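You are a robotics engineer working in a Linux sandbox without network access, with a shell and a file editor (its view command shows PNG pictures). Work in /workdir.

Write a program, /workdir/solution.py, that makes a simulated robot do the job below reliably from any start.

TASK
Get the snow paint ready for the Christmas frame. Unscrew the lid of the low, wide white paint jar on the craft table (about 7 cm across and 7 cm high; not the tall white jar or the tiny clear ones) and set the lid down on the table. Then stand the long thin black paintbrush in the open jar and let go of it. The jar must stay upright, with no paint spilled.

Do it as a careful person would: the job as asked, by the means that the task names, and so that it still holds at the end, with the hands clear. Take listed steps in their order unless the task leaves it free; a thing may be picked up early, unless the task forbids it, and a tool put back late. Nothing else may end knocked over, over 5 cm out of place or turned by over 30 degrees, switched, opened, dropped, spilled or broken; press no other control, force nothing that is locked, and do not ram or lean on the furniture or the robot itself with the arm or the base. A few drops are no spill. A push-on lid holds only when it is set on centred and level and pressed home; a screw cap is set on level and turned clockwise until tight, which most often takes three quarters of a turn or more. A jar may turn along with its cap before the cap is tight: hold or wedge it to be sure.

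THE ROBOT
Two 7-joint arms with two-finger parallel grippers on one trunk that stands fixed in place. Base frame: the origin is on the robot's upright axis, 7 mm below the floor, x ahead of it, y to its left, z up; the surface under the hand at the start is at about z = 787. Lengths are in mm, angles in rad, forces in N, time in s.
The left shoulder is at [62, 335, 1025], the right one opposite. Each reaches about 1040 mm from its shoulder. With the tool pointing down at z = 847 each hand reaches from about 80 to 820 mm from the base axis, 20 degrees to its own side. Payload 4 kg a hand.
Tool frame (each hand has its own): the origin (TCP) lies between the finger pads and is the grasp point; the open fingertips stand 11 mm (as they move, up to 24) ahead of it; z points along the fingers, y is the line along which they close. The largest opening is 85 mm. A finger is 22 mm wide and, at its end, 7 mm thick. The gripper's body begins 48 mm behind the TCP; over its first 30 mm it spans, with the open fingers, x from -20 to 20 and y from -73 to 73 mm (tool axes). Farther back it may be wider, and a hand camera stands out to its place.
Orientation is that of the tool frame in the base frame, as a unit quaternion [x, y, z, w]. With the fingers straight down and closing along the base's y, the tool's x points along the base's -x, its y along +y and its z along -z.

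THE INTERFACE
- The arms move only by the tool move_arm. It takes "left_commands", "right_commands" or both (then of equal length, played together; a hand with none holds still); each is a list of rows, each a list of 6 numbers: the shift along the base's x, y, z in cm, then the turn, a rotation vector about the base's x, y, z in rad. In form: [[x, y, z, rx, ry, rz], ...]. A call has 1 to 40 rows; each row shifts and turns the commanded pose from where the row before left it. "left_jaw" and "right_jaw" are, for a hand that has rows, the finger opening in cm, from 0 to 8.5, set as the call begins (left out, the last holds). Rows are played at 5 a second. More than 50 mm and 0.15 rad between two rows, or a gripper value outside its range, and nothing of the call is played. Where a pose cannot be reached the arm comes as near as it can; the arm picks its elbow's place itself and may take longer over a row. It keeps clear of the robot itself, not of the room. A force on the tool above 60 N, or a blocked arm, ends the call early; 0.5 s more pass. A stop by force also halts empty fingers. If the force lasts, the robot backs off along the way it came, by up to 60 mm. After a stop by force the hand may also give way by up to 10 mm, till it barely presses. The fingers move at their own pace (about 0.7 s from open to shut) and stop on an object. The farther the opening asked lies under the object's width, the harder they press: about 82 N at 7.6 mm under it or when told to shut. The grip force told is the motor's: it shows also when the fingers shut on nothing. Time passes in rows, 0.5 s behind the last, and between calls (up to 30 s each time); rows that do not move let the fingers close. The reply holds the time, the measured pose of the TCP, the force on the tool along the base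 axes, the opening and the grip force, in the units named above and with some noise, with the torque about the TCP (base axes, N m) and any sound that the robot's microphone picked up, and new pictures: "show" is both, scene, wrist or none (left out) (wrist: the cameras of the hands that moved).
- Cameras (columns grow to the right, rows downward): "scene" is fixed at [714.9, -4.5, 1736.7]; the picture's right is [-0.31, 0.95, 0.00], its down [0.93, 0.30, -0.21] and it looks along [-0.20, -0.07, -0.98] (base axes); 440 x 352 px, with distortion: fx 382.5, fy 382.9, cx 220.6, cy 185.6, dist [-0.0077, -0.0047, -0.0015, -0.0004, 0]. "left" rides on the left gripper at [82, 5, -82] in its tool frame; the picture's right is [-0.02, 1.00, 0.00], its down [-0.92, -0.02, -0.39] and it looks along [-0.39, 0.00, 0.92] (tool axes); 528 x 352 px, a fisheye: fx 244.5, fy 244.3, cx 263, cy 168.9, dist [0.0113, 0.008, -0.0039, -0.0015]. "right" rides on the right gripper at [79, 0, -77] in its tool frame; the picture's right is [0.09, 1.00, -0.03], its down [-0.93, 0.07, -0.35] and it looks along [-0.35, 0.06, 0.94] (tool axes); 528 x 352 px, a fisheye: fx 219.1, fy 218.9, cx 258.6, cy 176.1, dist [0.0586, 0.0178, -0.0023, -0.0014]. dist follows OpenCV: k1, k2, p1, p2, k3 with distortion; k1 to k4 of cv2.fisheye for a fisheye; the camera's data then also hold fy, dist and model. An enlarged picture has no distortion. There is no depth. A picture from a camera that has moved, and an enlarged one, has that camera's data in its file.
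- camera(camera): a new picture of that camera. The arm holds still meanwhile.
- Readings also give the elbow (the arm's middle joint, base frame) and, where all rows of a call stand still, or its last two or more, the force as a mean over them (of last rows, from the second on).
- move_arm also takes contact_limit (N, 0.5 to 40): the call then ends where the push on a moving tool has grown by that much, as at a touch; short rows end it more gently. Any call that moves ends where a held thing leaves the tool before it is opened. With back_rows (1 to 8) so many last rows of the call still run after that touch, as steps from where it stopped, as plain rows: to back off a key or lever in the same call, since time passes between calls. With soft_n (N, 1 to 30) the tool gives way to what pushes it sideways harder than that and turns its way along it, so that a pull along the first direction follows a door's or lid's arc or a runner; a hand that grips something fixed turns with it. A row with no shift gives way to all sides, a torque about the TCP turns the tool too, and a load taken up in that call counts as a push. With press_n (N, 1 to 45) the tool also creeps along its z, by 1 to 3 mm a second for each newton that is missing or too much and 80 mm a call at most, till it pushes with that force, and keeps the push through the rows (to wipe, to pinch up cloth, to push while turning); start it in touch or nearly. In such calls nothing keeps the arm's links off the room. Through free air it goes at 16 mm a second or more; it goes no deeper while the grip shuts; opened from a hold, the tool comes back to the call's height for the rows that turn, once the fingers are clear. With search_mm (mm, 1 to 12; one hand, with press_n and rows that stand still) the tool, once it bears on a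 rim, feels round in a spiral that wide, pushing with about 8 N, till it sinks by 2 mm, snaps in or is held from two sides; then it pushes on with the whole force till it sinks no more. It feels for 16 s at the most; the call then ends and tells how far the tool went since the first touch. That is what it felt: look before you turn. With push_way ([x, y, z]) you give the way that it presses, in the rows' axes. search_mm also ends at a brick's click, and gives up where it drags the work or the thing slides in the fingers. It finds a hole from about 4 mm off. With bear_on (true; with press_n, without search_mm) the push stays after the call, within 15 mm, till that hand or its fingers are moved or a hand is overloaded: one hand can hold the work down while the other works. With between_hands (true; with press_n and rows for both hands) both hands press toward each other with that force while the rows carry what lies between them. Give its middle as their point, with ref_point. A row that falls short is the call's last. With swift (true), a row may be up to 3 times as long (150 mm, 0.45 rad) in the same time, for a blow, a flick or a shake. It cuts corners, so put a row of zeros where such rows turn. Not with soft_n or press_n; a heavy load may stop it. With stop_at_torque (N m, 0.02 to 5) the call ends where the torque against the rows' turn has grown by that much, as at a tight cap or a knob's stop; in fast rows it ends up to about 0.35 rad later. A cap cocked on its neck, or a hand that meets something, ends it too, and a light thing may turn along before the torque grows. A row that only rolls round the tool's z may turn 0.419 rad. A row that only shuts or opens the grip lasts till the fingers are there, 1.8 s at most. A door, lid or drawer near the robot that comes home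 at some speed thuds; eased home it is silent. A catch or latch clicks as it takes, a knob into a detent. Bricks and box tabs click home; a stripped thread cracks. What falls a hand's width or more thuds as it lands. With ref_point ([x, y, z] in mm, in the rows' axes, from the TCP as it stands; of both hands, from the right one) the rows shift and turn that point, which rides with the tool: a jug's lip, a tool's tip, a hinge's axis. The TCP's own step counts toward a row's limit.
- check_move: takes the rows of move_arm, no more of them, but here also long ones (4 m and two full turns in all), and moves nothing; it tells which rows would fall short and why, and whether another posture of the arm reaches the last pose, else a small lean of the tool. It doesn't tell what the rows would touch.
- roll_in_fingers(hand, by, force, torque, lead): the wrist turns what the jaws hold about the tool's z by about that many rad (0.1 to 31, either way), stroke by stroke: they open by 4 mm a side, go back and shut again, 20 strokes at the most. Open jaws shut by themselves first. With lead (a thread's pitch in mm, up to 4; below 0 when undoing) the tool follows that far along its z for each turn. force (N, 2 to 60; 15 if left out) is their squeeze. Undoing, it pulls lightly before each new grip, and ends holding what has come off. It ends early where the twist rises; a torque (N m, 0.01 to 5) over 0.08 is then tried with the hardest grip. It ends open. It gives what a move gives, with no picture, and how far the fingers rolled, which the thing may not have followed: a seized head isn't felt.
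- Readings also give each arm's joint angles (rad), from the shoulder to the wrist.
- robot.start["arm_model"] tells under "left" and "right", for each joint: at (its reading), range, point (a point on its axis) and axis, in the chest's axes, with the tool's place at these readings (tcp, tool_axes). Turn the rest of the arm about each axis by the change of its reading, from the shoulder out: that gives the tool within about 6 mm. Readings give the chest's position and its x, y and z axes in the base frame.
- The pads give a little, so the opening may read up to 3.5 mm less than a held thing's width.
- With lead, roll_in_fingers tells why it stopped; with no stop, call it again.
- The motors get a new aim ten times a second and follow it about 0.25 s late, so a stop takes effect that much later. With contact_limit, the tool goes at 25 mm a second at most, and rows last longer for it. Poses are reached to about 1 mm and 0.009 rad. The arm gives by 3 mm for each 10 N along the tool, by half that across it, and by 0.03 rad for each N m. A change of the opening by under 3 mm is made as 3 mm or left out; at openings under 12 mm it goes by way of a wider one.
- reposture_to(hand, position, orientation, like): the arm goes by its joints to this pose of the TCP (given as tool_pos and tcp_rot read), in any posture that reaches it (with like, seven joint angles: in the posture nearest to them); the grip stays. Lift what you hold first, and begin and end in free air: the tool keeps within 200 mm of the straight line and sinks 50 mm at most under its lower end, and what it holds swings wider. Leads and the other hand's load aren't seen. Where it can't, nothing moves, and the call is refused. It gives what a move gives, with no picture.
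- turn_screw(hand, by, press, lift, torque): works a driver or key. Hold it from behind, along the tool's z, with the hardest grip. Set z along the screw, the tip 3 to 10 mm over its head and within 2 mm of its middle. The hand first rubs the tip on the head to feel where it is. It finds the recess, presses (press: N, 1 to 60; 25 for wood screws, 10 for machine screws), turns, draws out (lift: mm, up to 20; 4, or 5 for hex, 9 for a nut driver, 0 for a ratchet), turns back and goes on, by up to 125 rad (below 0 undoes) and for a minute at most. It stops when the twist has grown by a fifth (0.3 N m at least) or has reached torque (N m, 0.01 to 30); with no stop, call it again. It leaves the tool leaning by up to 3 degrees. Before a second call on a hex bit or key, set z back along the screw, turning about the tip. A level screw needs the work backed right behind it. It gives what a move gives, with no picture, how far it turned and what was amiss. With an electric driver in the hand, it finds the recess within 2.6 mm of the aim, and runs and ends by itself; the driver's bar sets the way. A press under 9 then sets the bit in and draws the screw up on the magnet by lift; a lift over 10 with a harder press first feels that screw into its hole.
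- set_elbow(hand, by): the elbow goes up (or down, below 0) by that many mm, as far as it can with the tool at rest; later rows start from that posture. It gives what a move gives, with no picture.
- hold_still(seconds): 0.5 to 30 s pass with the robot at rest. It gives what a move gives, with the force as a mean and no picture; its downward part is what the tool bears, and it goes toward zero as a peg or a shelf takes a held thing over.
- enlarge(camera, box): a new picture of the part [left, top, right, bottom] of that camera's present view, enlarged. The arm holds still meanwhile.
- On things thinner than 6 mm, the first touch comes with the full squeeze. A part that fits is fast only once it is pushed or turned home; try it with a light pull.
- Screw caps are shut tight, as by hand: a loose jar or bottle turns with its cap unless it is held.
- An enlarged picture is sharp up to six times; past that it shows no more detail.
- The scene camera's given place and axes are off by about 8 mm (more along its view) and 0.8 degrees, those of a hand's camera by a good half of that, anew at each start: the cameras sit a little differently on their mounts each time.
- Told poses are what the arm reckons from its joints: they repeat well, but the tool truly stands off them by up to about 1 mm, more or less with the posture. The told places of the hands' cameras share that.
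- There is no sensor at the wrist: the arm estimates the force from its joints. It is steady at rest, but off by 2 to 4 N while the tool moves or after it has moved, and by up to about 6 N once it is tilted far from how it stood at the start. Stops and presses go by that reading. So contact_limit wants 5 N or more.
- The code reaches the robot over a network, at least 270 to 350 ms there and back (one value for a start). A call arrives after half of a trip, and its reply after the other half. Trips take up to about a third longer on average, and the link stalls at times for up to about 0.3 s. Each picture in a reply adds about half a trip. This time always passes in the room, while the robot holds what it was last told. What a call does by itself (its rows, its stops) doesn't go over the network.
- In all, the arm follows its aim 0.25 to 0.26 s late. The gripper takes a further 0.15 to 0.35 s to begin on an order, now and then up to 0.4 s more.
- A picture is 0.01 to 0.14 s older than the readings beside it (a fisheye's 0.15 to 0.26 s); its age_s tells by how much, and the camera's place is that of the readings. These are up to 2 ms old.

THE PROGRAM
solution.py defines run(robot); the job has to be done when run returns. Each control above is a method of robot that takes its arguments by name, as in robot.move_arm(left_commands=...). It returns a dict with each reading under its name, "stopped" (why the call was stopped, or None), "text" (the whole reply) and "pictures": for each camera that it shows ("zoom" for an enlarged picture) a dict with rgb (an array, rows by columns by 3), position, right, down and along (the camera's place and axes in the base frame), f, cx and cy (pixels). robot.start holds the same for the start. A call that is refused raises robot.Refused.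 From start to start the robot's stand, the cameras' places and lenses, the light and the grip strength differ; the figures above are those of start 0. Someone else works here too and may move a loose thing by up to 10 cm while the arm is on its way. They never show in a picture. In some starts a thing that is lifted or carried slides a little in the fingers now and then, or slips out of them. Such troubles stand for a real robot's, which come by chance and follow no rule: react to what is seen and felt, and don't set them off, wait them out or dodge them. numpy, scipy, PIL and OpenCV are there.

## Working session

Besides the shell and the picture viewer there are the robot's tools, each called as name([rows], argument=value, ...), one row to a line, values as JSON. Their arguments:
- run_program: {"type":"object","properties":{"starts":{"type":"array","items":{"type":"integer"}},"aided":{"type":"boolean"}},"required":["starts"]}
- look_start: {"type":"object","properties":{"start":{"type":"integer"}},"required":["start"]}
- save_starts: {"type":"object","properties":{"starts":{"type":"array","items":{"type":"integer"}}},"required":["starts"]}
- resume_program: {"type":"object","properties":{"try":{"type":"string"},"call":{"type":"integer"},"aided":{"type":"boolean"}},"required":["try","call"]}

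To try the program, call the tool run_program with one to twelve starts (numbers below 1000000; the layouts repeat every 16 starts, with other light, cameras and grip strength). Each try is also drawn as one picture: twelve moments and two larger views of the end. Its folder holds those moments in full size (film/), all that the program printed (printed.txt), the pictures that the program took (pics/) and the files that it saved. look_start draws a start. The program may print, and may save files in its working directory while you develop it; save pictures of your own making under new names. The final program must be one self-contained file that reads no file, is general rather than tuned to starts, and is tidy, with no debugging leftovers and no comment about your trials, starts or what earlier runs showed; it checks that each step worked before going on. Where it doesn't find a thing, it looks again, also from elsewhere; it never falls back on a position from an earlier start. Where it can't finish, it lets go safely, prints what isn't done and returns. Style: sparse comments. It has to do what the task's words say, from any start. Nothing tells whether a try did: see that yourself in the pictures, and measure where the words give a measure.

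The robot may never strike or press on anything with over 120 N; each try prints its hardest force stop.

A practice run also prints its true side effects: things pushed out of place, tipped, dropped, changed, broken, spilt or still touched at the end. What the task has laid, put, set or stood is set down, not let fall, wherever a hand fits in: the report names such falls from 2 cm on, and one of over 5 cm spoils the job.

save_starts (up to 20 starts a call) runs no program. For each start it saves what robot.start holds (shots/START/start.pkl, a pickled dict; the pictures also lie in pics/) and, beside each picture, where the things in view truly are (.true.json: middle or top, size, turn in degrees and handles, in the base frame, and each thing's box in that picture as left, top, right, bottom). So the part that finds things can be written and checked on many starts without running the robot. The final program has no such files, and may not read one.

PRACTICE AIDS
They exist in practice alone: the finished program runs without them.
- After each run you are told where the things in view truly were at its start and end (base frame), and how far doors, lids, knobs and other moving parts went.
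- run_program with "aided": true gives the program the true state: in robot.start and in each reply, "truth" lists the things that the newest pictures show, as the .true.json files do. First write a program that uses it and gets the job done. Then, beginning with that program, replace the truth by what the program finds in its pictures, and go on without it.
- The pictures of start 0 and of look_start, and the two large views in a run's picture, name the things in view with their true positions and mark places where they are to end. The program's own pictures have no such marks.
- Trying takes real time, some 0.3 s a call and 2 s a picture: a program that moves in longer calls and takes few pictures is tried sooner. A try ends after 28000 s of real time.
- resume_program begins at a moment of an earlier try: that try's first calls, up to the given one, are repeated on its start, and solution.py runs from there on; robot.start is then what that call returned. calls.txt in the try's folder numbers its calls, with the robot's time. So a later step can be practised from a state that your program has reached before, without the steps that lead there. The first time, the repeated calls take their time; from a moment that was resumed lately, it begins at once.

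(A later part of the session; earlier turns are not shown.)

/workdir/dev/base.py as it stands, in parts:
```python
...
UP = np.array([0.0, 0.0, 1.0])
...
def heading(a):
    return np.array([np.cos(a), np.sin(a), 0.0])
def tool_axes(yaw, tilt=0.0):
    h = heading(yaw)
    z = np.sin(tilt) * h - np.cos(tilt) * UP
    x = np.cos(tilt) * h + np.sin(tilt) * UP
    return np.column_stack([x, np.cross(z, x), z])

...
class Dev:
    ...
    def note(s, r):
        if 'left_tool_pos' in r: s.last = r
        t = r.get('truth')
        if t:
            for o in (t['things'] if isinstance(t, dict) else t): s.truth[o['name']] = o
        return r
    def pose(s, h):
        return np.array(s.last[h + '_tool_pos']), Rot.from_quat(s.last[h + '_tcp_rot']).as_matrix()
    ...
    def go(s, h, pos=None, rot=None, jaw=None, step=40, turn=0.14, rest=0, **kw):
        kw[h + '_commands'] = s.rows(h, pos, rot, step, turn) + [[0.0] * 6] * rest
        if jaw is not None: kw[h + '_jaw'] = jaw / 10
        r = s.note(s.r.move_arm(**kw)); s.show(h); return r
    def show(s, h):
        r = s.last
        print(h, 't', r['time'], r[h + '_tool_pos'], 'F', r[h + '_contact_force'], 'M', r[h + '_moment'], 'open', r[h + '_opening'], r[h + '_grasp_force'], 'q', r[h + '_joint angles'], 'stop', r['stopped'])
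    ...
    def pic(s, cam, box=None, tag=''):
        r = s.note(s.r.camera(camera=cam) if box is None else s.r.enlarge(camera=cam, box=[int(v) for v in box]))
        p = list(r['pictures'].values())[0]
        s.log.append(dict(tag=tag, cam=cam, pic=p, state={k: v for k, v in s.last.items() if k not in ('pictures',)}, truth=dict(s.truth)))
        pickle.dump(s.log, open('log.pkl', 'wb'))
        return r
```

View /workdir/v/a.png

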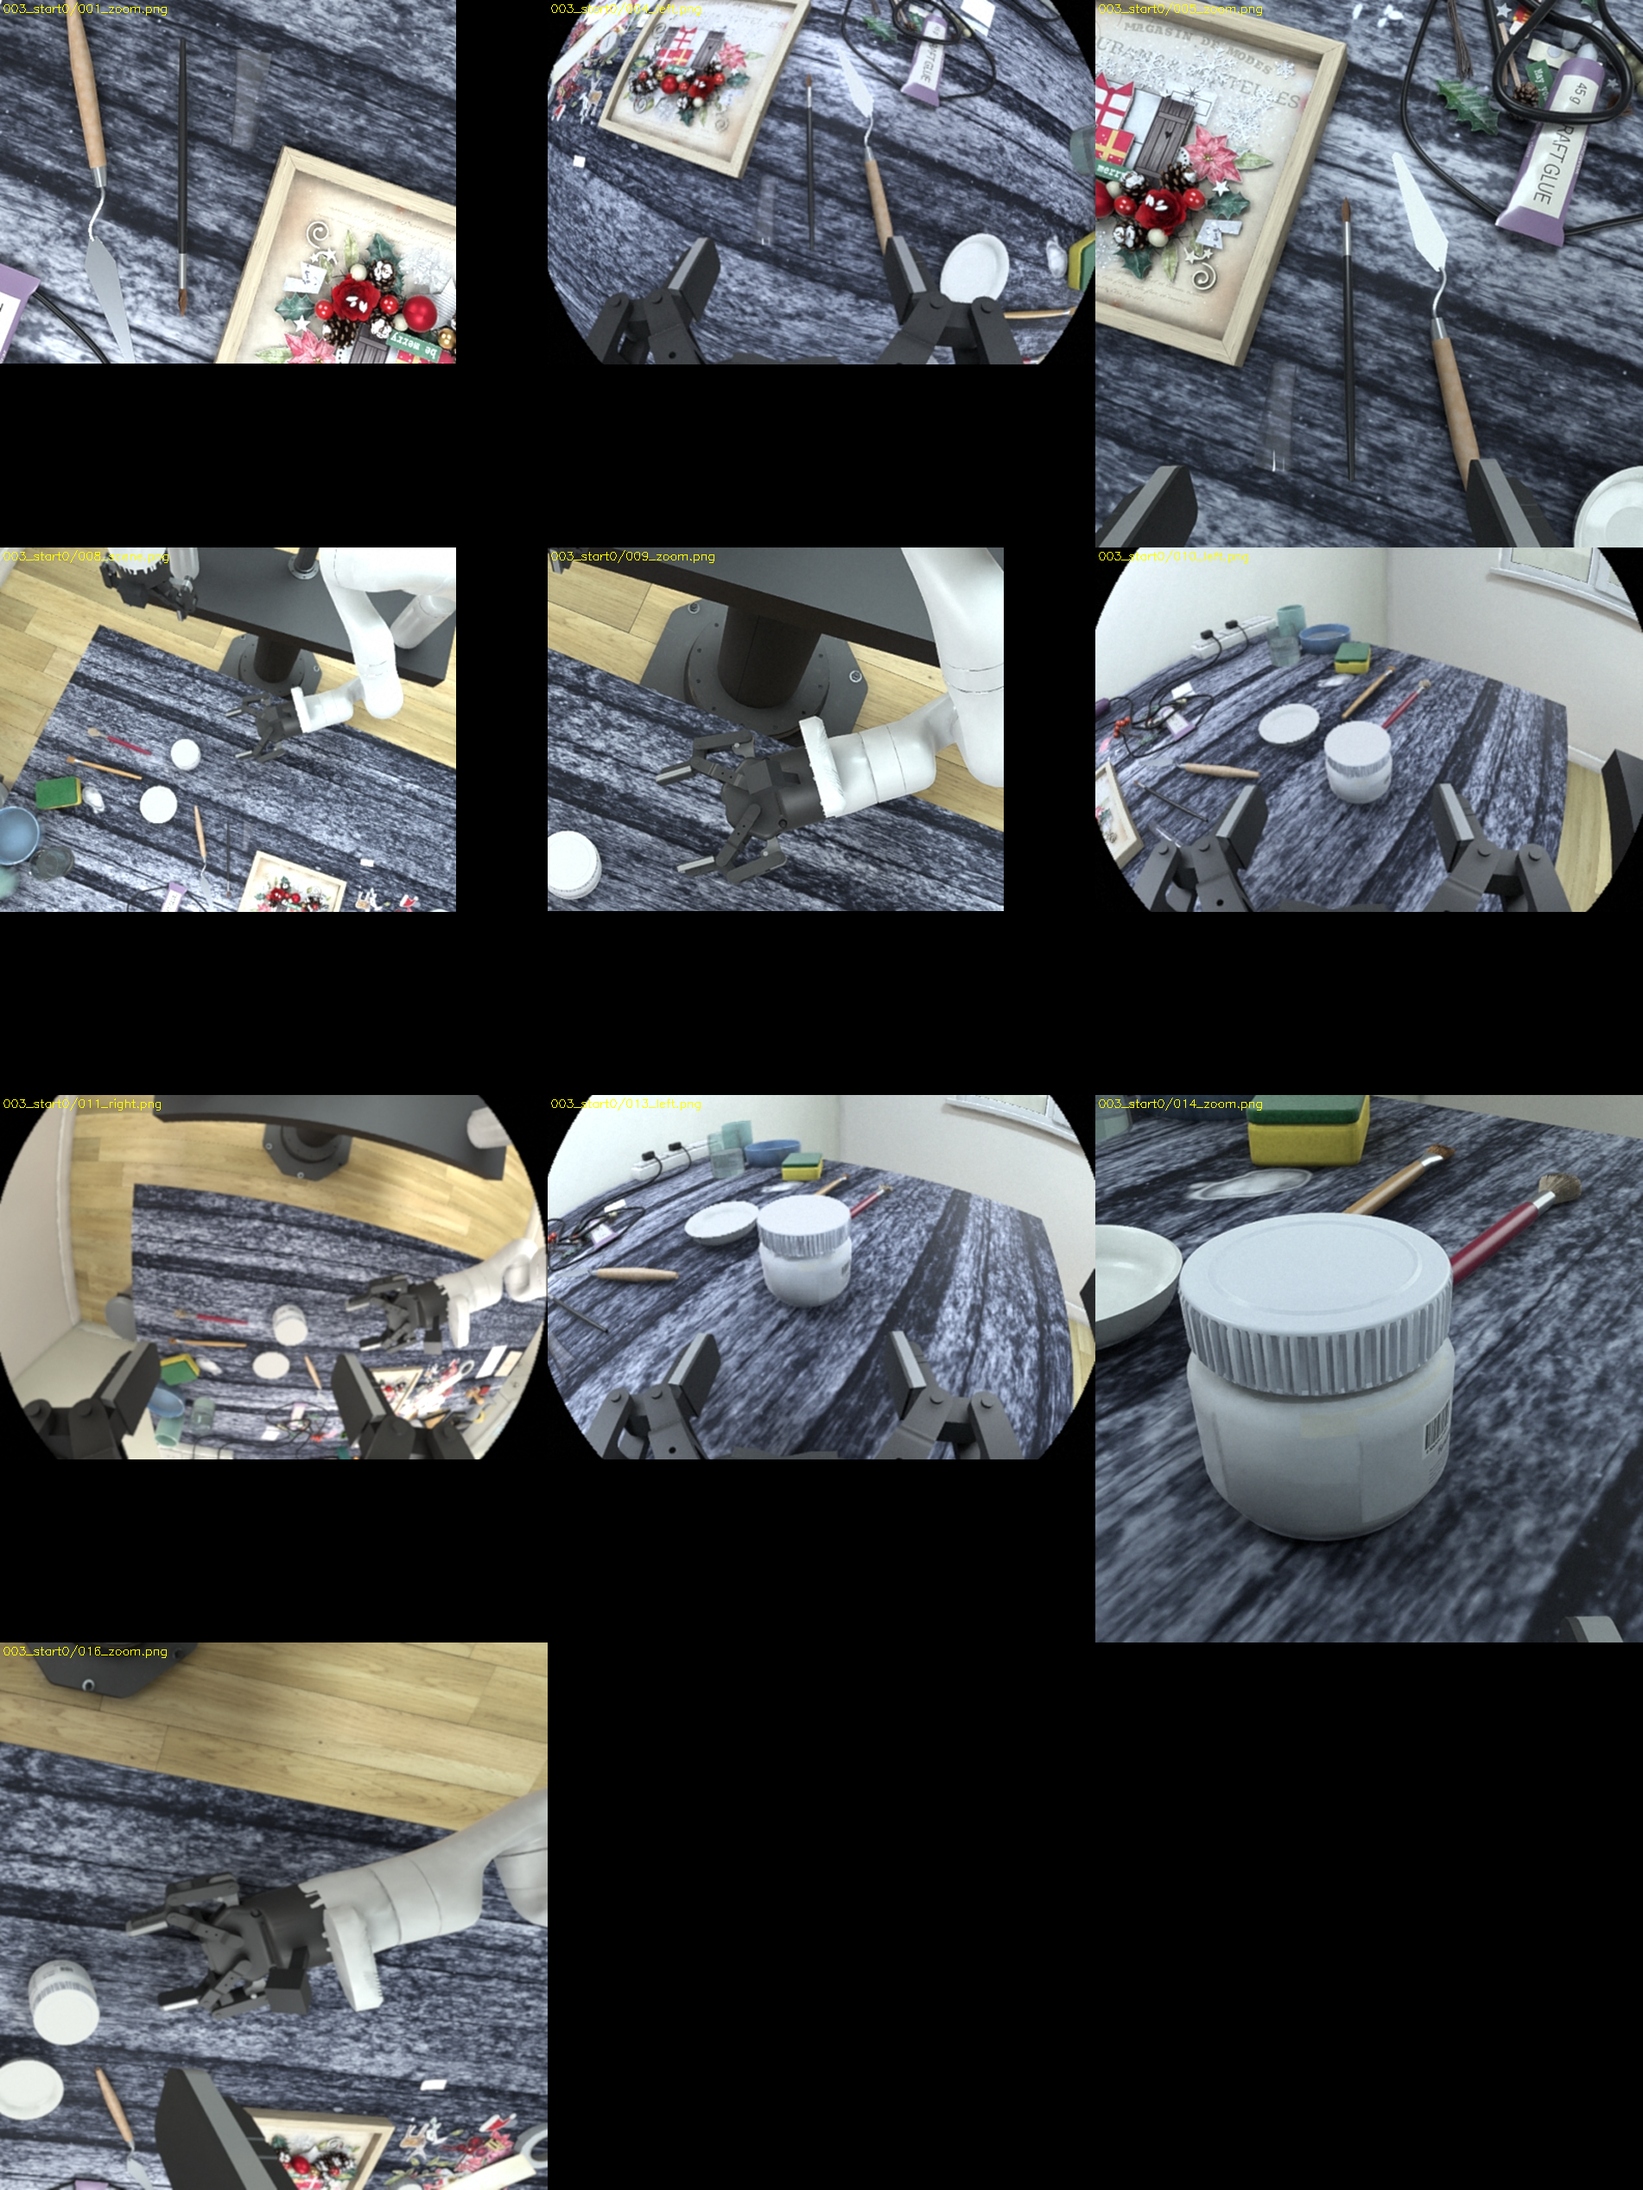

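View /workdir/runs/003_start0/film.png

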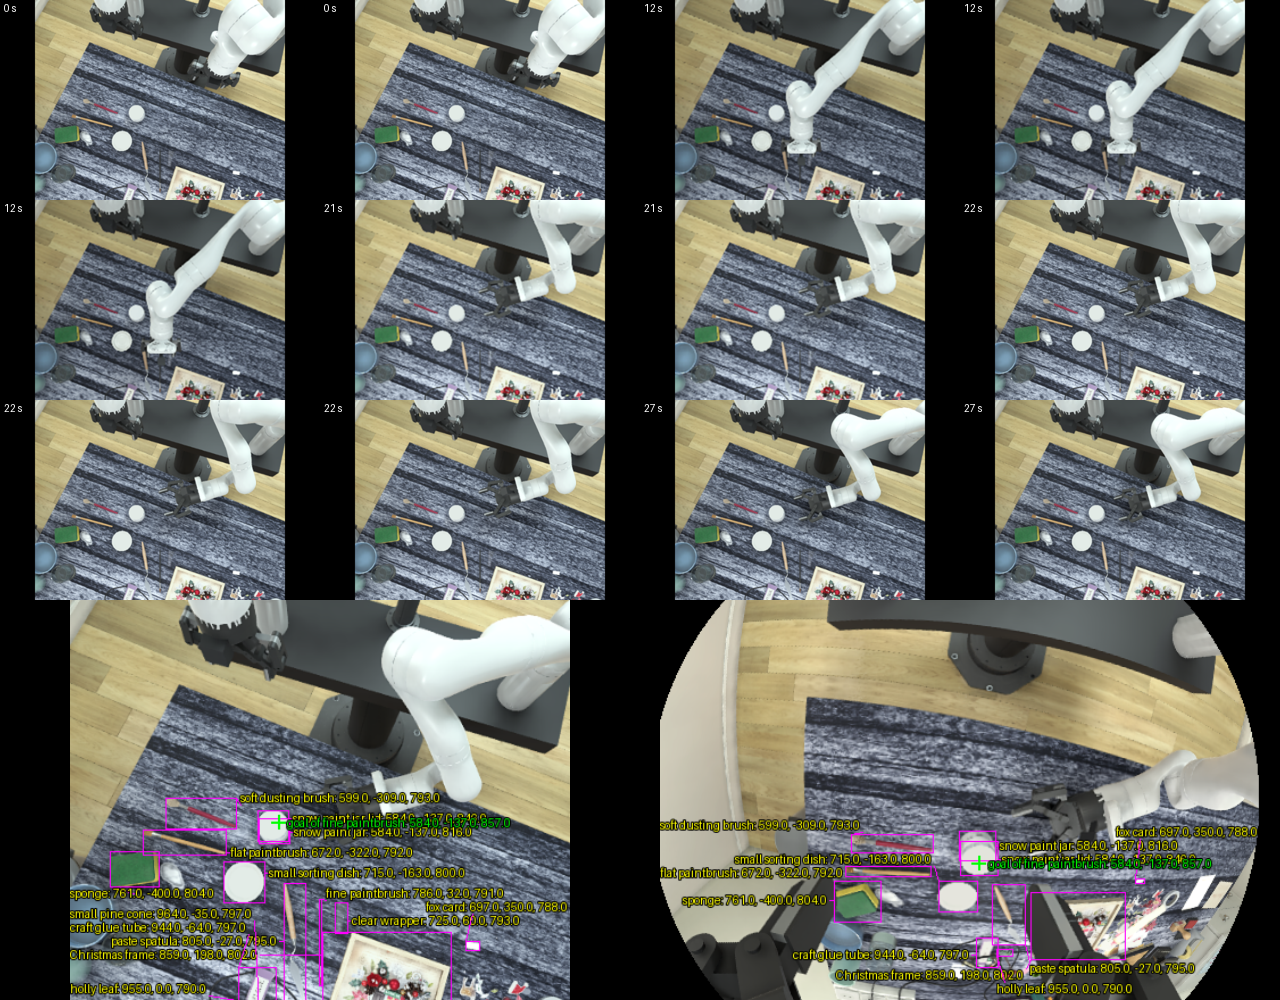

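```bash
cd /workdir; cat >> dev/base.py <<'EOF'
    def sweep(s, h, pos, y0, t0, y1, t1, **kw):
        p, R = s.pose(h)
        n = int(np.ceil(max(np.linalg.norm(pos - p) / 40, np.hypot(y1 - y0, t1 - t0) / 0.14, 1)))
        rows = []
        for k in range(1, n + 1):
            R1 = tool_axes(y0 + (y1 - y0) * k / n, t0 + (t1 - t0) * k / n)
            rows.append([float(v) for v in np.r_[(pos - p) / n / 10, Rot.from_matrix(R1 @ R.T).as_rotvec()]]); R = R1
        r = s.note(s.r.move_arm(**{h + '_commands': rows}, **kw)); s.show(h); return r
    def jaw(s, h, w, rest=1):
        r = s.note(s.r.move_arm(**{h + '_commands': [[0.0] * 6] * rest, h + '_jaw': w / 10})); s.show(h); return r
    def tr(s, *names):
        for n in names:
            o = s.truth[n]; print('   ', n, o['centre'], o['yaw'], o['tilt'], o['foot_top_z'])
EOF
cat > dev/e2.py <<'EOF'
def run(robot):
    d = Dev(robot)
    jar = np.array(d.truth['snow paint jar']['centre']); tz = d.truth['snow paint jar']['foot_top_z'][0]
    J = np.r_[jar[:2], tz]
    yaw = np.arctan2(jar[1] - 335, jar[0] - 62) - 0.25
    tilt = np.radians(76)
    d.sweep('left', J + 110 * UP - 110 * heading(yaw), np.pi, 0, yaw, tilt)
    d.go('left', J + 45 * UP - 85 * heading(yaw), tool_axes(yaw, tilt), step=20)
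    d.go('left', J + 26 * UP - 3 * heading(yaw), step=15, contact_limit=10)
    for w in (70, 66, 63):
        d.jaw('left', w)
    d.pic('left'); d.tr('snow paint jar')
    d.sweep('right', J + 200 * UP + 20 * heading(yaw), np.pi, 0, yaw, 0)
    d.go('right', J + 130 * UP, tool_axes(yaw - 0.55))
    d.pic('right')
    d.go('right', J + 70 * UP, step=10, contact_limit=10, jaw=78)
    d.pic('right'); d.pic('left')
    for k in range(12):
        d.jaw('right', 60)
        r = d.go('right', d.pose('right')[0] + 0.5 * UP, tool_axes(yaw), turn=0.1)
        r = d.go('right', None, tool_axes(yaw + 0.55), turn=0.1, rest=3); d.show('left')
        p = d.pose('right')[0]
        d.go('right', p + 4 * UP, rest=3); d.show('left')
        d.pic('left'); d.tr('snow paint jar', 'snow paint jar lid')
        if d.truth['snow paint jar lid']['foot_top_z'][0] > tz + 59: break
        d.go('right', p)
        d.jaw('right', 76)
        d.go('right', J + (70 + .5 * k) * UP, tool_axes(yaw - 0.55))
    d.go('right', J + 110 * UP, contact_limit=10)
    d.pic('left'); d.pic('right')
    S = J + np.array([-110, -70, 0])
    d.go('right', S + 110 * UP)
    d.pic('left'); d.pic('left', [160, 100, 370, 300])
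    d.go('right', S + 30 * UP, step=20)
    r = d.go('right', S + 5 * UP, step=2, contact_limit=6); print(r['text'])
    d.jaw('right', 85)
    d.go('right', S + 150 * UP)
    d.pic('right'); d.tr('snow paint jar', 'snow paint jar lid')
    d.jaw('left', 85)
    d.go('left', J + 45 * UP - 85 * heading(yaw))
    d.pic('scene', [145, 165, 220, 225])
EOF
cat dev/base.py dev/e2.py > solution.py
```

```text
(no output)
```

run_program(starts=[0], aided=true)

```text
start 0: the program ran to its end; ended at 153 s after 123 calls; force stops 0; side effects: none; picture: runs/004_start0/film.png
truly, at the start (base frame, mm): snow paint jar middle [584.0, -137.0, 816.0], turned -105.0 degrees; fine paintbrush middle [786.0, 32.0, 791.0], turned 17.0 degrees; snow paint jar lid middle [584.0, -137.0, 846.0], turned -105.0 degrees; clear wrapper middle [725.0, 60.0, 793.0], its own corners [[691.0, 67.0, 788.0], [696.0, 42.0, 788.0], [757.0, 59.0, 788.0], [755.0, 74.0, 788.0]], 72% lying open; soft dusting brush middle [599.0, -309.0, 793.0], turned -94.0 degrees
truly, at the end (base frame, mm): snow paint jar middle [584.0, -137.0, 816.0], turned -105.0 degrees; fine paintbrush middle [786.0, 32.0, 791.0], turned 17.0 degrees; snow paint jar lid middle [584.0, -137.0, 846.0], turned -105.0 degrees; soft dusting brush middle [599.0, -309.0, 793.0], turned -94.0 degrees; clear wrapper middle [725.0, 60.0, 793.0], its own corners [[691.0, 67.0, 788.0], [696.0, 42.0, 788.0], [757.0, 59.0, 788.0], [755.0, 74.0, 788.0]], 72% lying open; small sorting dish middle [715.0, -163.0, 800.0], turned -78.0 degrees; paste spatula middle [805.0, -27.0, 795.0], turned -152.0 degrees; flat paintbrush middle [672.0, -322.0, 792.0], turned -87.0 degrees; sponge middle [761.0, -400.0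, 804.0]; Christmas frame middle [859.0, 198.0, 802.0], turned -92.0 degrees; craft glue tube middle [944.0, -64.0, 797.0], turned 86.0 degrees; fox card middle [697.0, 350.0, 788.0], turned -83.0 degrees; holly leaf middle [955.0, 0.0, 790.0], turned -96.0 degrees
, 2.049, 3.063] stop None
right t 137.5 [498.0, -162.0, 992.7] F [-1.2, 0.0, 0.8] M [0.02, -0.1, 0.01] open 76.0 0.1 q [-0.237, 1.293, -2.082, 1.529, 1.335, 2.046, 3.067] stop None
right t 140.1 [473.9, -206.8, 896.7] F [-0.2, 1.1, 1.4] M [-0.11, 0.08, -0.08] open 76.0 0.1 q [-0.44, 1.339, -1.88, 1.82, 1.314, 1.775, 3.04] stop None
right t 142.7 [474.6, -207.1, 816.2] F [0.5, 0.4, 1.3] M [-0.08, 0.09, -0.03] open 76.0 0.0 q [-0.445, 1.473, -1.765, 1.906, 1.464, 1.696, 3.007] stop None
right t 145.5 [474.4, -207.2, 803.8] F [0.0, -0.1, 1.4] M [-0.05, 0.22, 0.0] open 76.3 0.8 q [-0.449, 1.491, -1.742, 1.915, 1.487, 1.679, 3.005] stop stopped in row 10 (right hand): the force on the tool changed by as much as was asked; the commanded pose now lies on the row's line, as far along as the tool got
time: 145.5
left_tool_pos: [500.5, -2.5, 975.3]
left_tcp_rot: [0.516, 0.842, 0.113, -0.113]
left_contact_force: [-0.1, -1.6, 0.3]
left_moment: [0.13, 0.19, -0.12]
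left_opening: 63.2
left_grasp_force: 0.0
left_joint angles: [0.407, 1.119, -1.335, 0.792, 1.141, 2.046, 3.075]
left_elbow: [408.8, 191.1, 1213.9]
right_tool_pos: [474.4, -207.2, 803.8]
right_tcp_rot: [-0.621, 0.784, -0.008, 0.026]
right_contact_force: [0.0, -0.1, 1.4]
right_moment: [-0.05, 0.22, 0.0]
right_opening: 76.3
right_grasp_force: 0.8
right_joint angles: [-0.449, 1.491, -1.742, 1.915, 1.487, 1.679, 3.005]
right_elbow: [431.9, -523.0, 1065.3]
right joints allow a turn about the tool's z of: [6.283, 0.0]
chest position: [0.1, 0.3, 1024.7]
chest axes: [[1.0, 0.0, 0.0], [0.0, 1.0, 0.0], [0.0, 0.0, 1.0]]
stopped in row 10 (right hand): the force on the tool changed by as much as was asked; the commanded pose now lies on the row's line, as far along as the tool got
right t 146.9 [474.5, -207.1, 803.9] F [0.4, 0.0, 0.6] M [-0.06, 0.19, -0.01] open 85.2 0.2 q [-0.449, 1.489, -1.742, 1.915, 1.487, 1.677, 3.005] stop None
right t 148.7 [473.6, -206.5, 937.5] F [0.1, 0.4, -0.9] M [-0.08, 0.01, -0.35] open 85.2 0.1 q [-0.435, 1.271, -1.929, 1.756, 1.248, 1.819, 3.067] stop None
    snow paint jar [584.0, -137.0, 816.0] -105.0 0 [787.0, 844.0]
    snow paint jar lid [584.0, -137.0, 846.0] -105.0 0 [838.0, 854.0]
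left t 150.7 [500.5, -2.5, 975.3] F [-0.2, -1.5, 0.4] M [0.13, 0.2, -0.13] open 85.2 0.1 q [0.407, 1.119, -1.335, 0.792, 1.141, 2.046, 3.075] stop None
left t 152.3 [519.9, -39.9, 888.3] F [-1.5, 1.4, -0.3] M [-0.27, 0.06, -0.17] open 85.2 0.1 q [0.473, 1.347, -1.567, 0.712, 1.475, 2.049, 3.061] stop None
```

```bash
cd /workdir; sed -i 's/, np.pi, 0, yaw/, -np.pi, 0, yaw/' dev/e2.py; cat dev/base.py dev/e2.py > solution.py; head -c 1500 runs/004_start0/printed.txt
```

```text
left t 2.5 [467.9, 54.2, 1052.4] F [-1.2, -0.7, 0.9] M [-0.03, 0.06, -0.18] open 85.2 0.0 q [0.286, 0.901, -1.159, 0.866, 0.792, 2.051, 3.056] stop None
left t 3.7 [469.0, 49.3, 1041.4] F [-1.8, -0.6, -0.7] M [-0.01, 0.02, -0.22] open 85.2 0.0 q [0.288, 0.932, -1.281, 0.951, 0.942, 2.049, 3.058] stop None
left t 8.4 [500.5, -2.6, 975.1] F [-2.1, -1.0, 0.5] M [-0.07, -0.01, -0.29] open 85.2 0.1 q [0.408, 1.121, -1.335, 0.792, 1.143, 2.046, 3.075] stop None
left t 9.8 [500.5, -2.5, 975.2] F [-2.0, -1.0, 0.5] M [-0.07, 0.0, -0.3] open 70.4 0.1 q [0.407, 1.119, -1.335, 0.792, 1.143, 2.046, 3.075] stop None
left t 11.3 [500.5, -2.5, 975.2] F [-2.0, -1.0, 0.6] M [-0.08, 0.0, -0.28] open 66.5 0.0 q [0.407, 1.119, -1.335, 0.792, 1.143, 2.046, 3.075] stop None
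left t 12.8 [500.5, -2.5, 975.2] F [-2.0, -1.0, 0.5] M [-0.09, 0.0, -0.29] open 63.2 0.0 q [0.407, 1.119, -1.335, 0.792, 1.143, 2.046, 3.075] stop None
    snow paint jar [584.0, -137.0, 816.0] -105.0 0 [787.0, 844.0]
right t 15.9 [457.7, -200.9, 1109.3] F [-0.4, 1.0, 1.0] M [-0.07, 0.18, -0.03] open 85.2 0.1 q [-0.054, 0.295, -0.518, 1.346, 0.147, 1.543, 1.532] stop None
right t 18.2 [500.0, -178.9, 1046.1] F [-0.7, -1.4, 1.0] M [0.13, 0.03, 0.0] open 85.2 0.1 q [-0.103, 0.466, -0.691, 1.365, 0.291, 1.414, 2.328] stop None
right t 20.2 [499.7, -179.1, 1045.3] F [-1.1, -1.4, 1.0] M [0.19, -0.04, -0.01] open 78.0 0.1 q [-0.105, 0.464, -0.691, 1.368, 0.291, 1.41, 2.325] stop None
right t 22.5 [499.7, -179.1, 1045.4] F [-1.2, -1.5,
```

run_program(starts=[0], aided=true)

```text
start 0: the program ran to its end; ended at 156 s after 123 calls; force stops 0; side effects: none; picture: runs/005_start0/film.png
truly, at the start (base frame, mm): snow paint jar middle [584.0, -137.0, 816.0], turned -105.0 degrees; fine paintbrush middle [786.0, 32.0, 791.0], turned 17.0 degrees; snow paint jar lid middle [584.0, -137.0, 846.0], turned -105.0 degrees; clear wrapper middle [725.0, 60.0, 793.0], its own corners [[691.0, 67.0, 788.0], [696.0, 42.0, 788.0], [757.0, 59.0, 788.0], [755.0, 74.0, 788.0]], 72% lying open; soft dusting brush middle [599.0, -309.0, 793.0], turned -94.0 degrees
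truly, at the end (base frame, mm): snow paint jar middle [584.0, -137.0, 816.0], turned -105.0 degrees; fine paintbrush middle [786.0, 32.0, 791.0], turned 17.0 degrees; snow paint jar lid middle [584.0, -137.0, 846.0], turned -105.0 degrees; small sorting dish middle [715.0, -163.0, 800.0], turned -78.0 degrees; soft dusting brush middle [599.0, -309.0, 793.0], turned -94.0 degrees; paste spatula middle [805.0, -27.0, 795.0], turned -152.0 degrees; clear wrapper middle [725.0, 60.0, 793.0], its own corners [[691.0, 67.0, 788.0], [696.0, 42.0, 788.0], [757.0, 59.0, 788.0], [755.0, 74.0, 788.0]], 72% lying open; flat paintbrush middle [672.0, -322.0, 792.0], turned -87.0 degrees; sponge middle [761.0, -400.0, 804.0]; craft glue tube middle [944.0, -64.0, 797.0], turned 86.0 degrees; Christmas frame middle [859.0, 198.0, 802.0], turned -92.0 degrees; holly leaf middle [955.0, 0.0, 790.0], turned -96.0 degrees; small pine cone middle [964.0, -35.0, 797.0], turned -96.0 degrees; fox card middle [697.0, 350.0, 788.0], turned -83.0 degrees; pine needle pick middle [980.0, -97.0, 789.0], turned -38.0 degrees
 3.063] stop None
right t 140.4 [560.8, -141.3, 890.3] F [-0.4, 0.6, -0.7] M [-0.03, -0.04, -0.11] open 76.3 0.1 q [-0.141, 1.531, -2.058, 1.415, 1.632, 2.051, 3.068] stop None
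right t 142.8 [474.2, -207.2, 896.4] F [2.9, 1.1, 0.5] M [-0.1, 0.49, -0.16] open 76.3 0.0 q [-0.415, 1.358, -1.894, 1.794, 1.318, 1.822, 2.889] stop None
right t 145.5 [473.6, -207.3, 816.8] F [0.2, 0.4, 2.0] M [0.03, 0.08, -0.03] open 76.3 0.0 q [-0.435, 1.443, -1.731, 1.878, 1.429, 1.679, 2.871] stop None
right t 148.7 [473.8, -207.4, 802.4] F [-0.6, 1.0, 2.4] M [-0.15, 0.01, -0.21] open 76.3 0.6 q [-0.438, 1.463, -1.703, 1.881, 1.449, 1.658, 2.876] stop stopped in row 12 (right hand): the force on the tool changed by as much as was asked; the commanded pose now lies on the row's line, as far along as the tool got
time: 148.7
left_tool_pos: [578.2, -128.7, 817.5]
left_tcp_rot: [0.7, -0.372, 0.538, 0.286]
left_contact_force: [-1.6, 1.4, 0.1]
left_moment: [0.03, 0.03, 0.42]
left_opening: 66.8
left_grasp_force: 27.7
left_joint angles: [0.831, 1.159, 0.408, 1.937, -2.749, 1.368, 2.756]
left_elbow: [324.9, 49.1, 1191.1]
right_tool_pos: [473.8, -207.4, 802.4]
right_tcp_rot: [-0.561, 0.828, -0.006, 0.01]
right_contact_force: [-0.6, 1.0, 2.4]
right_moment: [-0.15, 0.01, -0.21]
right_opening: 76.3
right_grasp_force: 0.6
right_joint angles: [-0.438, 1.463, -1.703, 1.881, 1.449, 1.658, 2.876]
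right_elbow: [433.1, -519.2, 1077.0]
right joints allow a turn about the tool's z of: [6.283, -0.175]
chest position: [0.1, 0.3, 1024.7]
chest axes: [[1.0, 0.0, 0.0], [0.0, 1.0, 0.0], [0.0, 0.0, 1.0]]
stopped in row 12 (right hand): the force on the tool changed by as much as was asked; the commanded pose now lies on the row's line, as far along as the tool got
right t 150.1 [474.0, -207.4, 802.5] F [0.2, 0.7, 0.8] M [-0.14, 0.06, -0.15] open 85.2 0.0 q [-0.438, 1.461, -1.702, 1.883, 1.449, 1.656, 2.868] stop None
right t 151.9 [473.7, -206.9, 937.4] F [0.4, 1.1, -0.5] M [-0.1, 0.15, -0.25] open 85.2 0.2 q [-0.429, 1.243, -1.881, 1.723, 1.213, 1.805, 2.937] stop None
    snow paint jar [584.0, -137.0, 816.0] -105.0 0 [787.0, 844.0]
    snow paint jar lid [584.0, -137.0, 846.0] -105.0 0 [838.0, 854.0]
left t 153.8 [578.4, -128.7, 817.6] F [-1.2, 2.5, -1.4] M [-0.22, 0.0, 0.11] open 85.2 0.0 q [0.831, 1.159, 0.407, 1.937, -2.749, 1.368, 2.756] stop None
left t 155.0 [536.5, -66.2, 832.4] F [-1.8, 2.6, -0.9] M [-0.08, -0.2, 0.19] open 85.2 0.1 q [0.784, 1.129, 0.445, 2.168, -2.686, 1.58, 2.824] stop None
```

```bash
cd /workdir; head -8 runs/005_start0/printed.txt; tail -n +9 runs/005_start0/printed.txt | sed 's/ q \[[^]]*\]//; s/ stop None//' | cut -c1-170 | grep -v '^left_\|^right_\|^chest' | head -90
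```

```text
left t 5.5 [524.4, -44.3, 897.3] F [-1.5, 1.9, -0.8] M [-0.16, 0.02, 0.26] open 85.2 0.0 q [0.508, 0.901, 0.159, 2.265, -2.541, 1.41, 3.047] stop None
left t 7.1 [536.3, -66.5, 832.9] F [-0.9, 1.3, 0.9] M [0.14, 0.24, 0.3] open 85.2 0.1 q [0.726, 1.122, 0.375, 2.161, -2.665, 1.574, 2.885] stop None
left t 11.4 [578.3, -128.7, 817.4] F [-2.2, 1.6, 3.8] M [0.4, 0.31, 0.25] open 85.2 0.1 q [0.829, 1.159, 0.407, 1.937, -2.745, 1.368, 2.754] stop stopped in row 6 (left hand): the force on the tool changed by as much as was asked; the commanded pose now lies on the row's line, as far along as the tool got
left t 12.8 [578.5, -128.6, 817.8] F [-2.0, 2.7, 5.9] M [0.56, 0.38, 0.2] open 70.4 0.0 q [0.827, 1.161, 0.407, 1.937, -2.749, 1.372, 2.756] stop None
left t 14.2 [578.5, -128.8, 817.5] F [-2.2, 1.5, 6.1] M [0.57, 0.59, 0.34] open 66.8 2.7 q [0.831, 1.159, 0.407, 1.937, -2.751, 1.368, 2.758] stop None
left t 15.7 [578.5, -128.7, 817.6] F [0.3, 1.1, 6.5] M [0.71, 0.47, 0.06] open 66.8 28.3 q [0.829, 1.161, 0.407, 1.937, -2.751, 1.372, 2.758] stop None
    snow paint jar [584.0, -137.0, 816.0] -105.0 0 [787.0, 845.0]
right t 19.0 [504.3, -184.3, 1065.6] F [0.4, -0.6, 0.8] M [0.13, 0.13, -0.06] open 85.2 0.1 q [-0.279, 1.093, -1.981, 1.299, 1.164, 2.049, 3.06] stop None
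right t 20.1 [505.4, -182.0, 1061.6] F [-0.3, 1.1, 2.0] M [-0.16, 0.08, -0.1] open 85.2 0.0
right t 29.0 [568.1, -144.4, 892.2] F [-0.6, -0.3, 2.5] M [0.0, -0.14, -0.02] open 78.4 0.0
right t 31.4 [568.2, -144.5, 892.7] F [1.1, 0.1, 2.4] M [0.03, 0.19, -0.06] open 60.4 0.2
right t 32.5 [568.1, -144.5, 892.6] F [1.1, 0.1, 2.4] M [0.03, 0.18, -0.07] open 60.4 0.0
right t 33.5 [568.2, -144.5, 892.6] F [1.0, 0.1, 2.4] M [0.03, 0.17, -0.05] open 60.4 0.1
left t 33.5 [578.4, -128.7, 817.6] F [-0.1, -0.2, 4.6] M [0.55, 0.37, 0.1] open 66.8 27.7
right t 35.2 [568.1, -144.6, 895.8] F [0.3, -0.3, 0.4] M [0.1, 0.16, -0.07] open 60.4 0.0
left t 35.2 [578.4, -128.7, 817.6] F [0.3, -0.3, 4.4] M [0.47, 0.35, 0.04] open 66.8 28.0
    snow paint jar [584.0, -137.0, 816.0] -105.0 0 [787.0, 845.0]
    snow paint jar lid [584.0, -137.0, 846.0] -105.0 0 [838.0, 854.0]
right t 36.7 [567.7, -144.8, 892.5] F [-0.4, 1.3, 1.4] M [-0.14, 0.08, -0.13] open 60.4 0.1
right t 38.2 [568.6, -144.7, 893.1] F [-0.4, 1.1, 1.6] M [-0.14, 0.04, -0.12] open 76.3 0.1
right t 39.2 [567.5, -144.2, 892.7] F [0.1, 0.5, 0.6] M [0.04, 0.08, -0.14] open 76.3 0.1
right t 40.6 [567.4, -144.2, 892.6] F [0.1, 0.5, 0.7] M [0.05, 0.09, -0.14] open 60.4 0.2
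right t 41.6 [567.4, -144.2, 892.5] F [0.1, 0.5, 0.6] M [0.04, 0.08, -0.13] open 60.4 0.0
right t 42.6 [567.4, -144.2, 892.5] F [0.2, 0.5, 0.6] M [0.04, 0.09, -0.12] open 60.4 0.1
left t 42.6 [578.4, -128.7, 817.6] F [-0.1, -0.3, 4.2] M [0.46, 0.32, 0.13] open 66.8 28.6
right t 44.3 [567.1, -144.2, 896.7] F [1.1, 0.1, 0.2] M [0.08, 0.28, -0.22] open 60.4 0.1
left t 44.3 [578.4, -128.7, 817.5] F [-0.1, -0.2, 3.8] M [0.45, 0.29, 0.14] open 66.8 28.7
    snow paint jar [584.0, -137.0, 816.0] -105.0 0 [787.0, 845.0]
    snow paint jar lid [584.0, -137.0, 846.0] -105.0 0 [838.0, 854.0]
right t 45.7 [568.1, -144.6, 892.4] F [-0.2, 0.8, 1.4] M [-0.06, -0.03, -0.09] open 60.4 0.1
right t 47.2 [568.0, -144.5, 892.4] F [-0.2, 0.8, 1.4] M [-0.07, -0.04, -0.09] open 76.3 0.0
right t 48.2 [566.6, -143.9, 891.7] F [0.6, 1.3, 1.7] M [-0.12, 0.19, -0.01] open 76.3 0.1
right t 49.6 [566.5, -143.8, 891.6] F [0.7, 1.3, 1.7] M [-0.13, 0.19, -0.01] open 60.4 0.1
right t 50.6 [566.5, -143.8, 891.6] F [0.7, 1.2, 1.6] M [-0.11, 0.19, -0.01] open 60.4 0.1
right t 51.6 [566.5, -143.8, 891.6] F [0.7, 1.3, 1.6] M [-0.13, 0.19, 0.0] open 60.4 0.0
left t 51.6 [578.4, -128.7, 817.6] F [-0.7, -0.3, 4.5] M [0.49, 0.26, 0.21] open 66.8 28.4
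right t 53.3 [567.1, -144.0, 895.6] F [1.2, 0.5, 0.6] M [-0.06, 0.12, -0.18] open 60.4 0.0
left t 53.3 [578.4, -128.7, 817.6] F [-1.1, -0.8, 4.0] M [0.45, 0.24, 0.3] open 66.8 28.1
    snow paint jar [584.0, -137.0, 816.0] -105.0 0 [787.0, 845.0]
    snow paint jar lid [584.0, -137.0, 846.0] -105.0 0 [838.0, 854.0]
right t 54.8 [566.6, -143.8, 891.7] F [0.0, 0.4, 1.1] M [0.06, 0.0, -0.12] open 60.4 0.1
right t 56.3 [566.4, -143.7, 891.8] F [0.0, 0.4, 1.1] M [0.06, 0.0, -0.12] open 76.3 0.1
right t 57.3 [566.3, -143.7, 891.2] F [0.0, 0.5, 0.6] M [0.03, 0.1, -0.16] open 76.3 0.1
right t 58.7 [566.1, -143.6, 891.0] F [0.1, 0.6, 0.6] M [0.03, 0.1, -0.16] open 60.4 0.0
right t 59.7 [566.1, -143.6, 891.0] F [0.1, 0.6, 0.5] M [0.01, 0.11, -0.16] open 60.4 0.1
right t 60.7 [566.1, -143.6, 891.0] F [0.1, 0.6, 0.5] M [0.02, 0.11, -0.16] open 60.4 0.1
left t 60.7 [578.4, -128.7, 817.6] F [-0.3, -0.4, 4.1] M [0.39, 0.22, 0.15] open 66.8 28.2
right t 62.4 [565.9, -143.5, 894.9] F [0.4, -0.3, -0.9] M [0.06, 0.19, -0.24] open 60.4 0.1
left t 62.4 [578.4, -128.7, 817.6] F [-0.4, -0.2, 3.9] M [0.37, 0.22, 0.15] open 66.8 28.5
    snow paint jar [584.0, -137.0, 816.0] -105.0 0 [787.0, 845.0]
    snow paint jar lid [584.0, -137.0, 846.0] -105.0 0 [838.0, 854.0]
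right t 63.9 [565.9, -143.5, 890.9] F [0.1, 1.2, 1.8] M [-0.12, 0.07, 0.04] open 60.4 0.0
right t 65.3 [565.8, -143.4, 891.1] F [0.0, 1.2, 1.8] M [-0.1, 0.04, 0.03] open 76.3 0.1
right t 66.3 [565.6, -143.5, 890.0] F [0.7, 0.4, 0.0] M [-0.03, 0.21, -0.03] open 76.3 0.1
right t 67.9 [565.6, -143.4, 890.0] F [0.7, 0.5, 0.0] M [-0.02, 0.17, -0.03] open 60.0 0.0
right t 69.0 [565.6, -143.4, 890.0] F [0.7, 0.4, 0.0] M [-0.01, 0.19, -0.04] open 60.4 0.0
right t 70.0 [565.6, -143.4, 890.0] F [0.7, 0.4, 0.0] M [-0.01, 0.18, -0.03] open 60.4 0.1
left t 70.0 [578.4, -128.7, 817.5] F [-0.3, -0.2, 4.5] M [0.45, 0.25, 0.12] open 66.8 28.1
right t 71.6 [565.3, -143.6, 894.0] F [1.0, 0.8, 0.9] M [-0.02, 0.24, -0.1] open 60.4 0.1
left t 71.6 [578.4, -128.7, 817.6] F [-0.8, 1.5, 4.9] M [0.44, 0.27, 0.11] open 66.8 28.5
    snow paint jar [584.0, -137.0, 816.0] -105.0 0 [787.0, 845.0]
    snow paint jar lid [584.0, -137.0, 846.0] -105.0 0 [838.0, 854.0]
right t 73.1 [566.2, -143.4, 890.4] F [0.4, 0.2, 1.2] M [-0.09, 0.13, 0.02] open 60.4 0.1
right t 74.5 [565.7, -143.5, 890.7] F [0.3, 0.0, 1.5] M [0.0, 0.03, 0.01] open 76.3 0.0
right t 75.5 [565.7, -143.5, 890.7] F [0.3, 0.0, 1.5] M [0.01, 0.04, 0.02] open 76.3 0.1
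right t 77.0 [565.6, -143.5, 890.8] F [0.4, 0.0, 1.5] M [0.01, 0.06, 0.01] open 60.4 0.1
right t 78.0 [564.7, -143.2, 890.2] F [0.8, 0.5, 1.2] M [-0.03, 0.09, -0.11] open 60.4 0.1
right t 79.0 [563.2, -143.3, 890.3] F [1.5, 1.4, -0.8] M [-0.08, 0.3, -0.12] open 60.4 0.2
left t 79.0 [578.4, -128.7, 817.6] F [-0.8, 1.8, 4.4] M [0.38, 0.22, 0.09] open 66.8 28.2
right t 80.6 [563.2, -143.1, 894.0] F [-0.3, 2.0, -0.4] M [-0.2, -0.03, -0.21] open 60.4 0.0
left t 80.6 [578.4, -128.7, 817.6] F [-0.8, 1.5, 5.5] M [0.51, 0.3, 0.11] open 66.8 28.7
    snow paint jar [584.0, -137.0, 816.0] -105.0 0 [787.0, 845.0]
    snow paint jar lid [584.0, -137.0, 846.0] -105.0 0 [838.0, 854.0]
right t 82.2 [563.1, -143.4, 890.7] F [1.0, 0.8, 2.1] M [-0.02, 0.25, -0.1] open 60.4 0.1
right t 83.8 [563.1, -143.4, 889.9] F [-0.1, 0.0, 2.3] M [0.12, 0.07, -0.05] open 76.3 0.0
right t 84.9 [563.1, -143.3, 890.1] F [0.7, 0.6, 1.5] M [-0.03, 0.29, -0.13] open 76.3 0.0
right t 86.3 [563.0, -143.4, 890.0] F [0.8, 0.6, 1.6] M [-0.03, 0.29, -0.14] open 60.0 0.0
right t 87.3 [563.0, -143.4, 890.0] F [0.8, 0.6, 1.5] M [-0.03, 0.31, -0.13] open 60.4 0.1
right t 88.4 [563.0, -143.4, 890.0] F [0.9, 0.6, 1.6] M [-0.03, 0.31, -0.14] open 60.4 0.1
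left t 88.4 [578.4, -128.7, 817.6] F [-0.3, 1.2, 6.0] M [0.53, 0.34, 0.07] open 66.8 28.4
right t 90.0 [562.6, -143.4, 894.1] F [0.6, -0.1, 0.0] M [0.11, 0.09, -0.12] open 60.4 0.1
left t 90.0 [578.4, -128.7, 817.6] F [-0.3, 1.1, 6.3] M [0.54, 0.37, 0.06] open 66.8 28.4
    snow paint jar [584.0, -137.0, 816.0] -105.0 0 [787.0, 845.0]
    snow paint jar lid [584.0, -137.0, 846.0] -105.0 0 [838.0, 854.0]
right t 91.5 [562.5, -143.3, 889.8] F [-0.4, 1.4, 1.1] M [-0.09, -0.01, 0.04] open 60.4 0.1
right t 93.0 [562.9, -143.1, 890.1] F [-0.1, 0.6, 1.3] M [0.02, 0.04, -0.01] open 76.3 0.1
right t 94.0 [562.9, -143.1, 890.0] F [-0.2, 0.6, 1.3] M [0.02, 0.05, -0.01] open 76.3 0.0
right t 95.4 [562.8, -143.1, 890.1] F [-0.1, 0.6, 1.3] M [0.03, 0.05, 0.0] open 60.4 0.0
right t 96.4 [562.8, -143.1, 890.1] F [-0.1, 0.6, 1.3] M [0.03, 0.04, -0.01] open 60.4 0.1
right t 97.5 [562.8, -143.1, 890.1] F [-0.1, 0.6, 1.2] M [0.03, 0.05, -0.01] open 60.4 0.1
left t 97.5 [578.4, -128.7, 817.6] F [-0.1, 1.3, 5.9] M [0.5, 0.37, -0.01] open 66.8 28.0
right t 99.1 [562.5, -143.2, 893.8] F [1.0, 0.7, -1.6] M [0.01, 0.23, -0.19] open 60.4 0.0
left t 99.1 [578.4, -128.7, 817.5] F [-0.5, 0.8, 5.6] M [0.51, 0.39, 0.1] open 66.8 28.1
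    snow paint jar [584.0, -137.0, 816.0] -105.0 0 [787.0, 845.0]
    snow paint jar lid [584.0, -137.0, 846.0] -105.0 0 [838.0, 854.0]
right t 100.5 [563.0, -143.0, 890.3] F [0.9, 1.1, 1.2] M [-0.04, 0.23, -0.1] open 60.4 0.1
right t 102.0 [562.8, -143.2, 890.4] F [1.2, 1.1, 1.3] M [-0.03, 0.27, -0.09] open 76.3 0.0
right t 103.0 [562.8, -143.2, 890.3] F [1.2, 1.1, 1.3] M [-0.03, 0.28, -0.1] open 76.3 0.1
```

```bash
cd /workdir; cat > dev/e3.py <<'EOF'
def run(robot):
    d = Dev(robot)
    tz = 787
    J = np.array([560, 0, tz])
    yaw = -0.8
    d.sweep('left', J + 110 * UP, -np.pi, 0, yaw, np.radians(70))
    for tilt, h in ((80, 55), (76, 45), (72, 38), (68, 32), (45, 30)):
        d.go('left', J + h * UP, tool_axes(yaw, np.radians(tilt)), step=20, rest=2)
        d.go('left', J + 5 * UP, step=2, contact_limit=7)
        d.note(robot.hold_still(seconds=0.5)); d.show('left')
        print('TILT', tilt, d.pose('left')[0][2] - tz, np.degrees(np.arccos(-d.pose('left')[1][2, 2])))
        d.go('left', J + 70 * UP)
    d.go('left', J + 100 * UP, tool_axes(yaw, np.radians(75)))
    c = J + 100 * UP - 100 * d.pose('left')[1][:, 2]
    d.sweep('right', c - 160 * heading(yaw + np.pi / 2) - 20 * UP, np.pi, 0, yaw + np.pi / 2, np.radians(85))
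    d.pic('right'); d.pic('right', [140, 60, 380, 260])
EOF
cat dev/base.py dev/e3.py > solution.py
```

```text
(no output)
```

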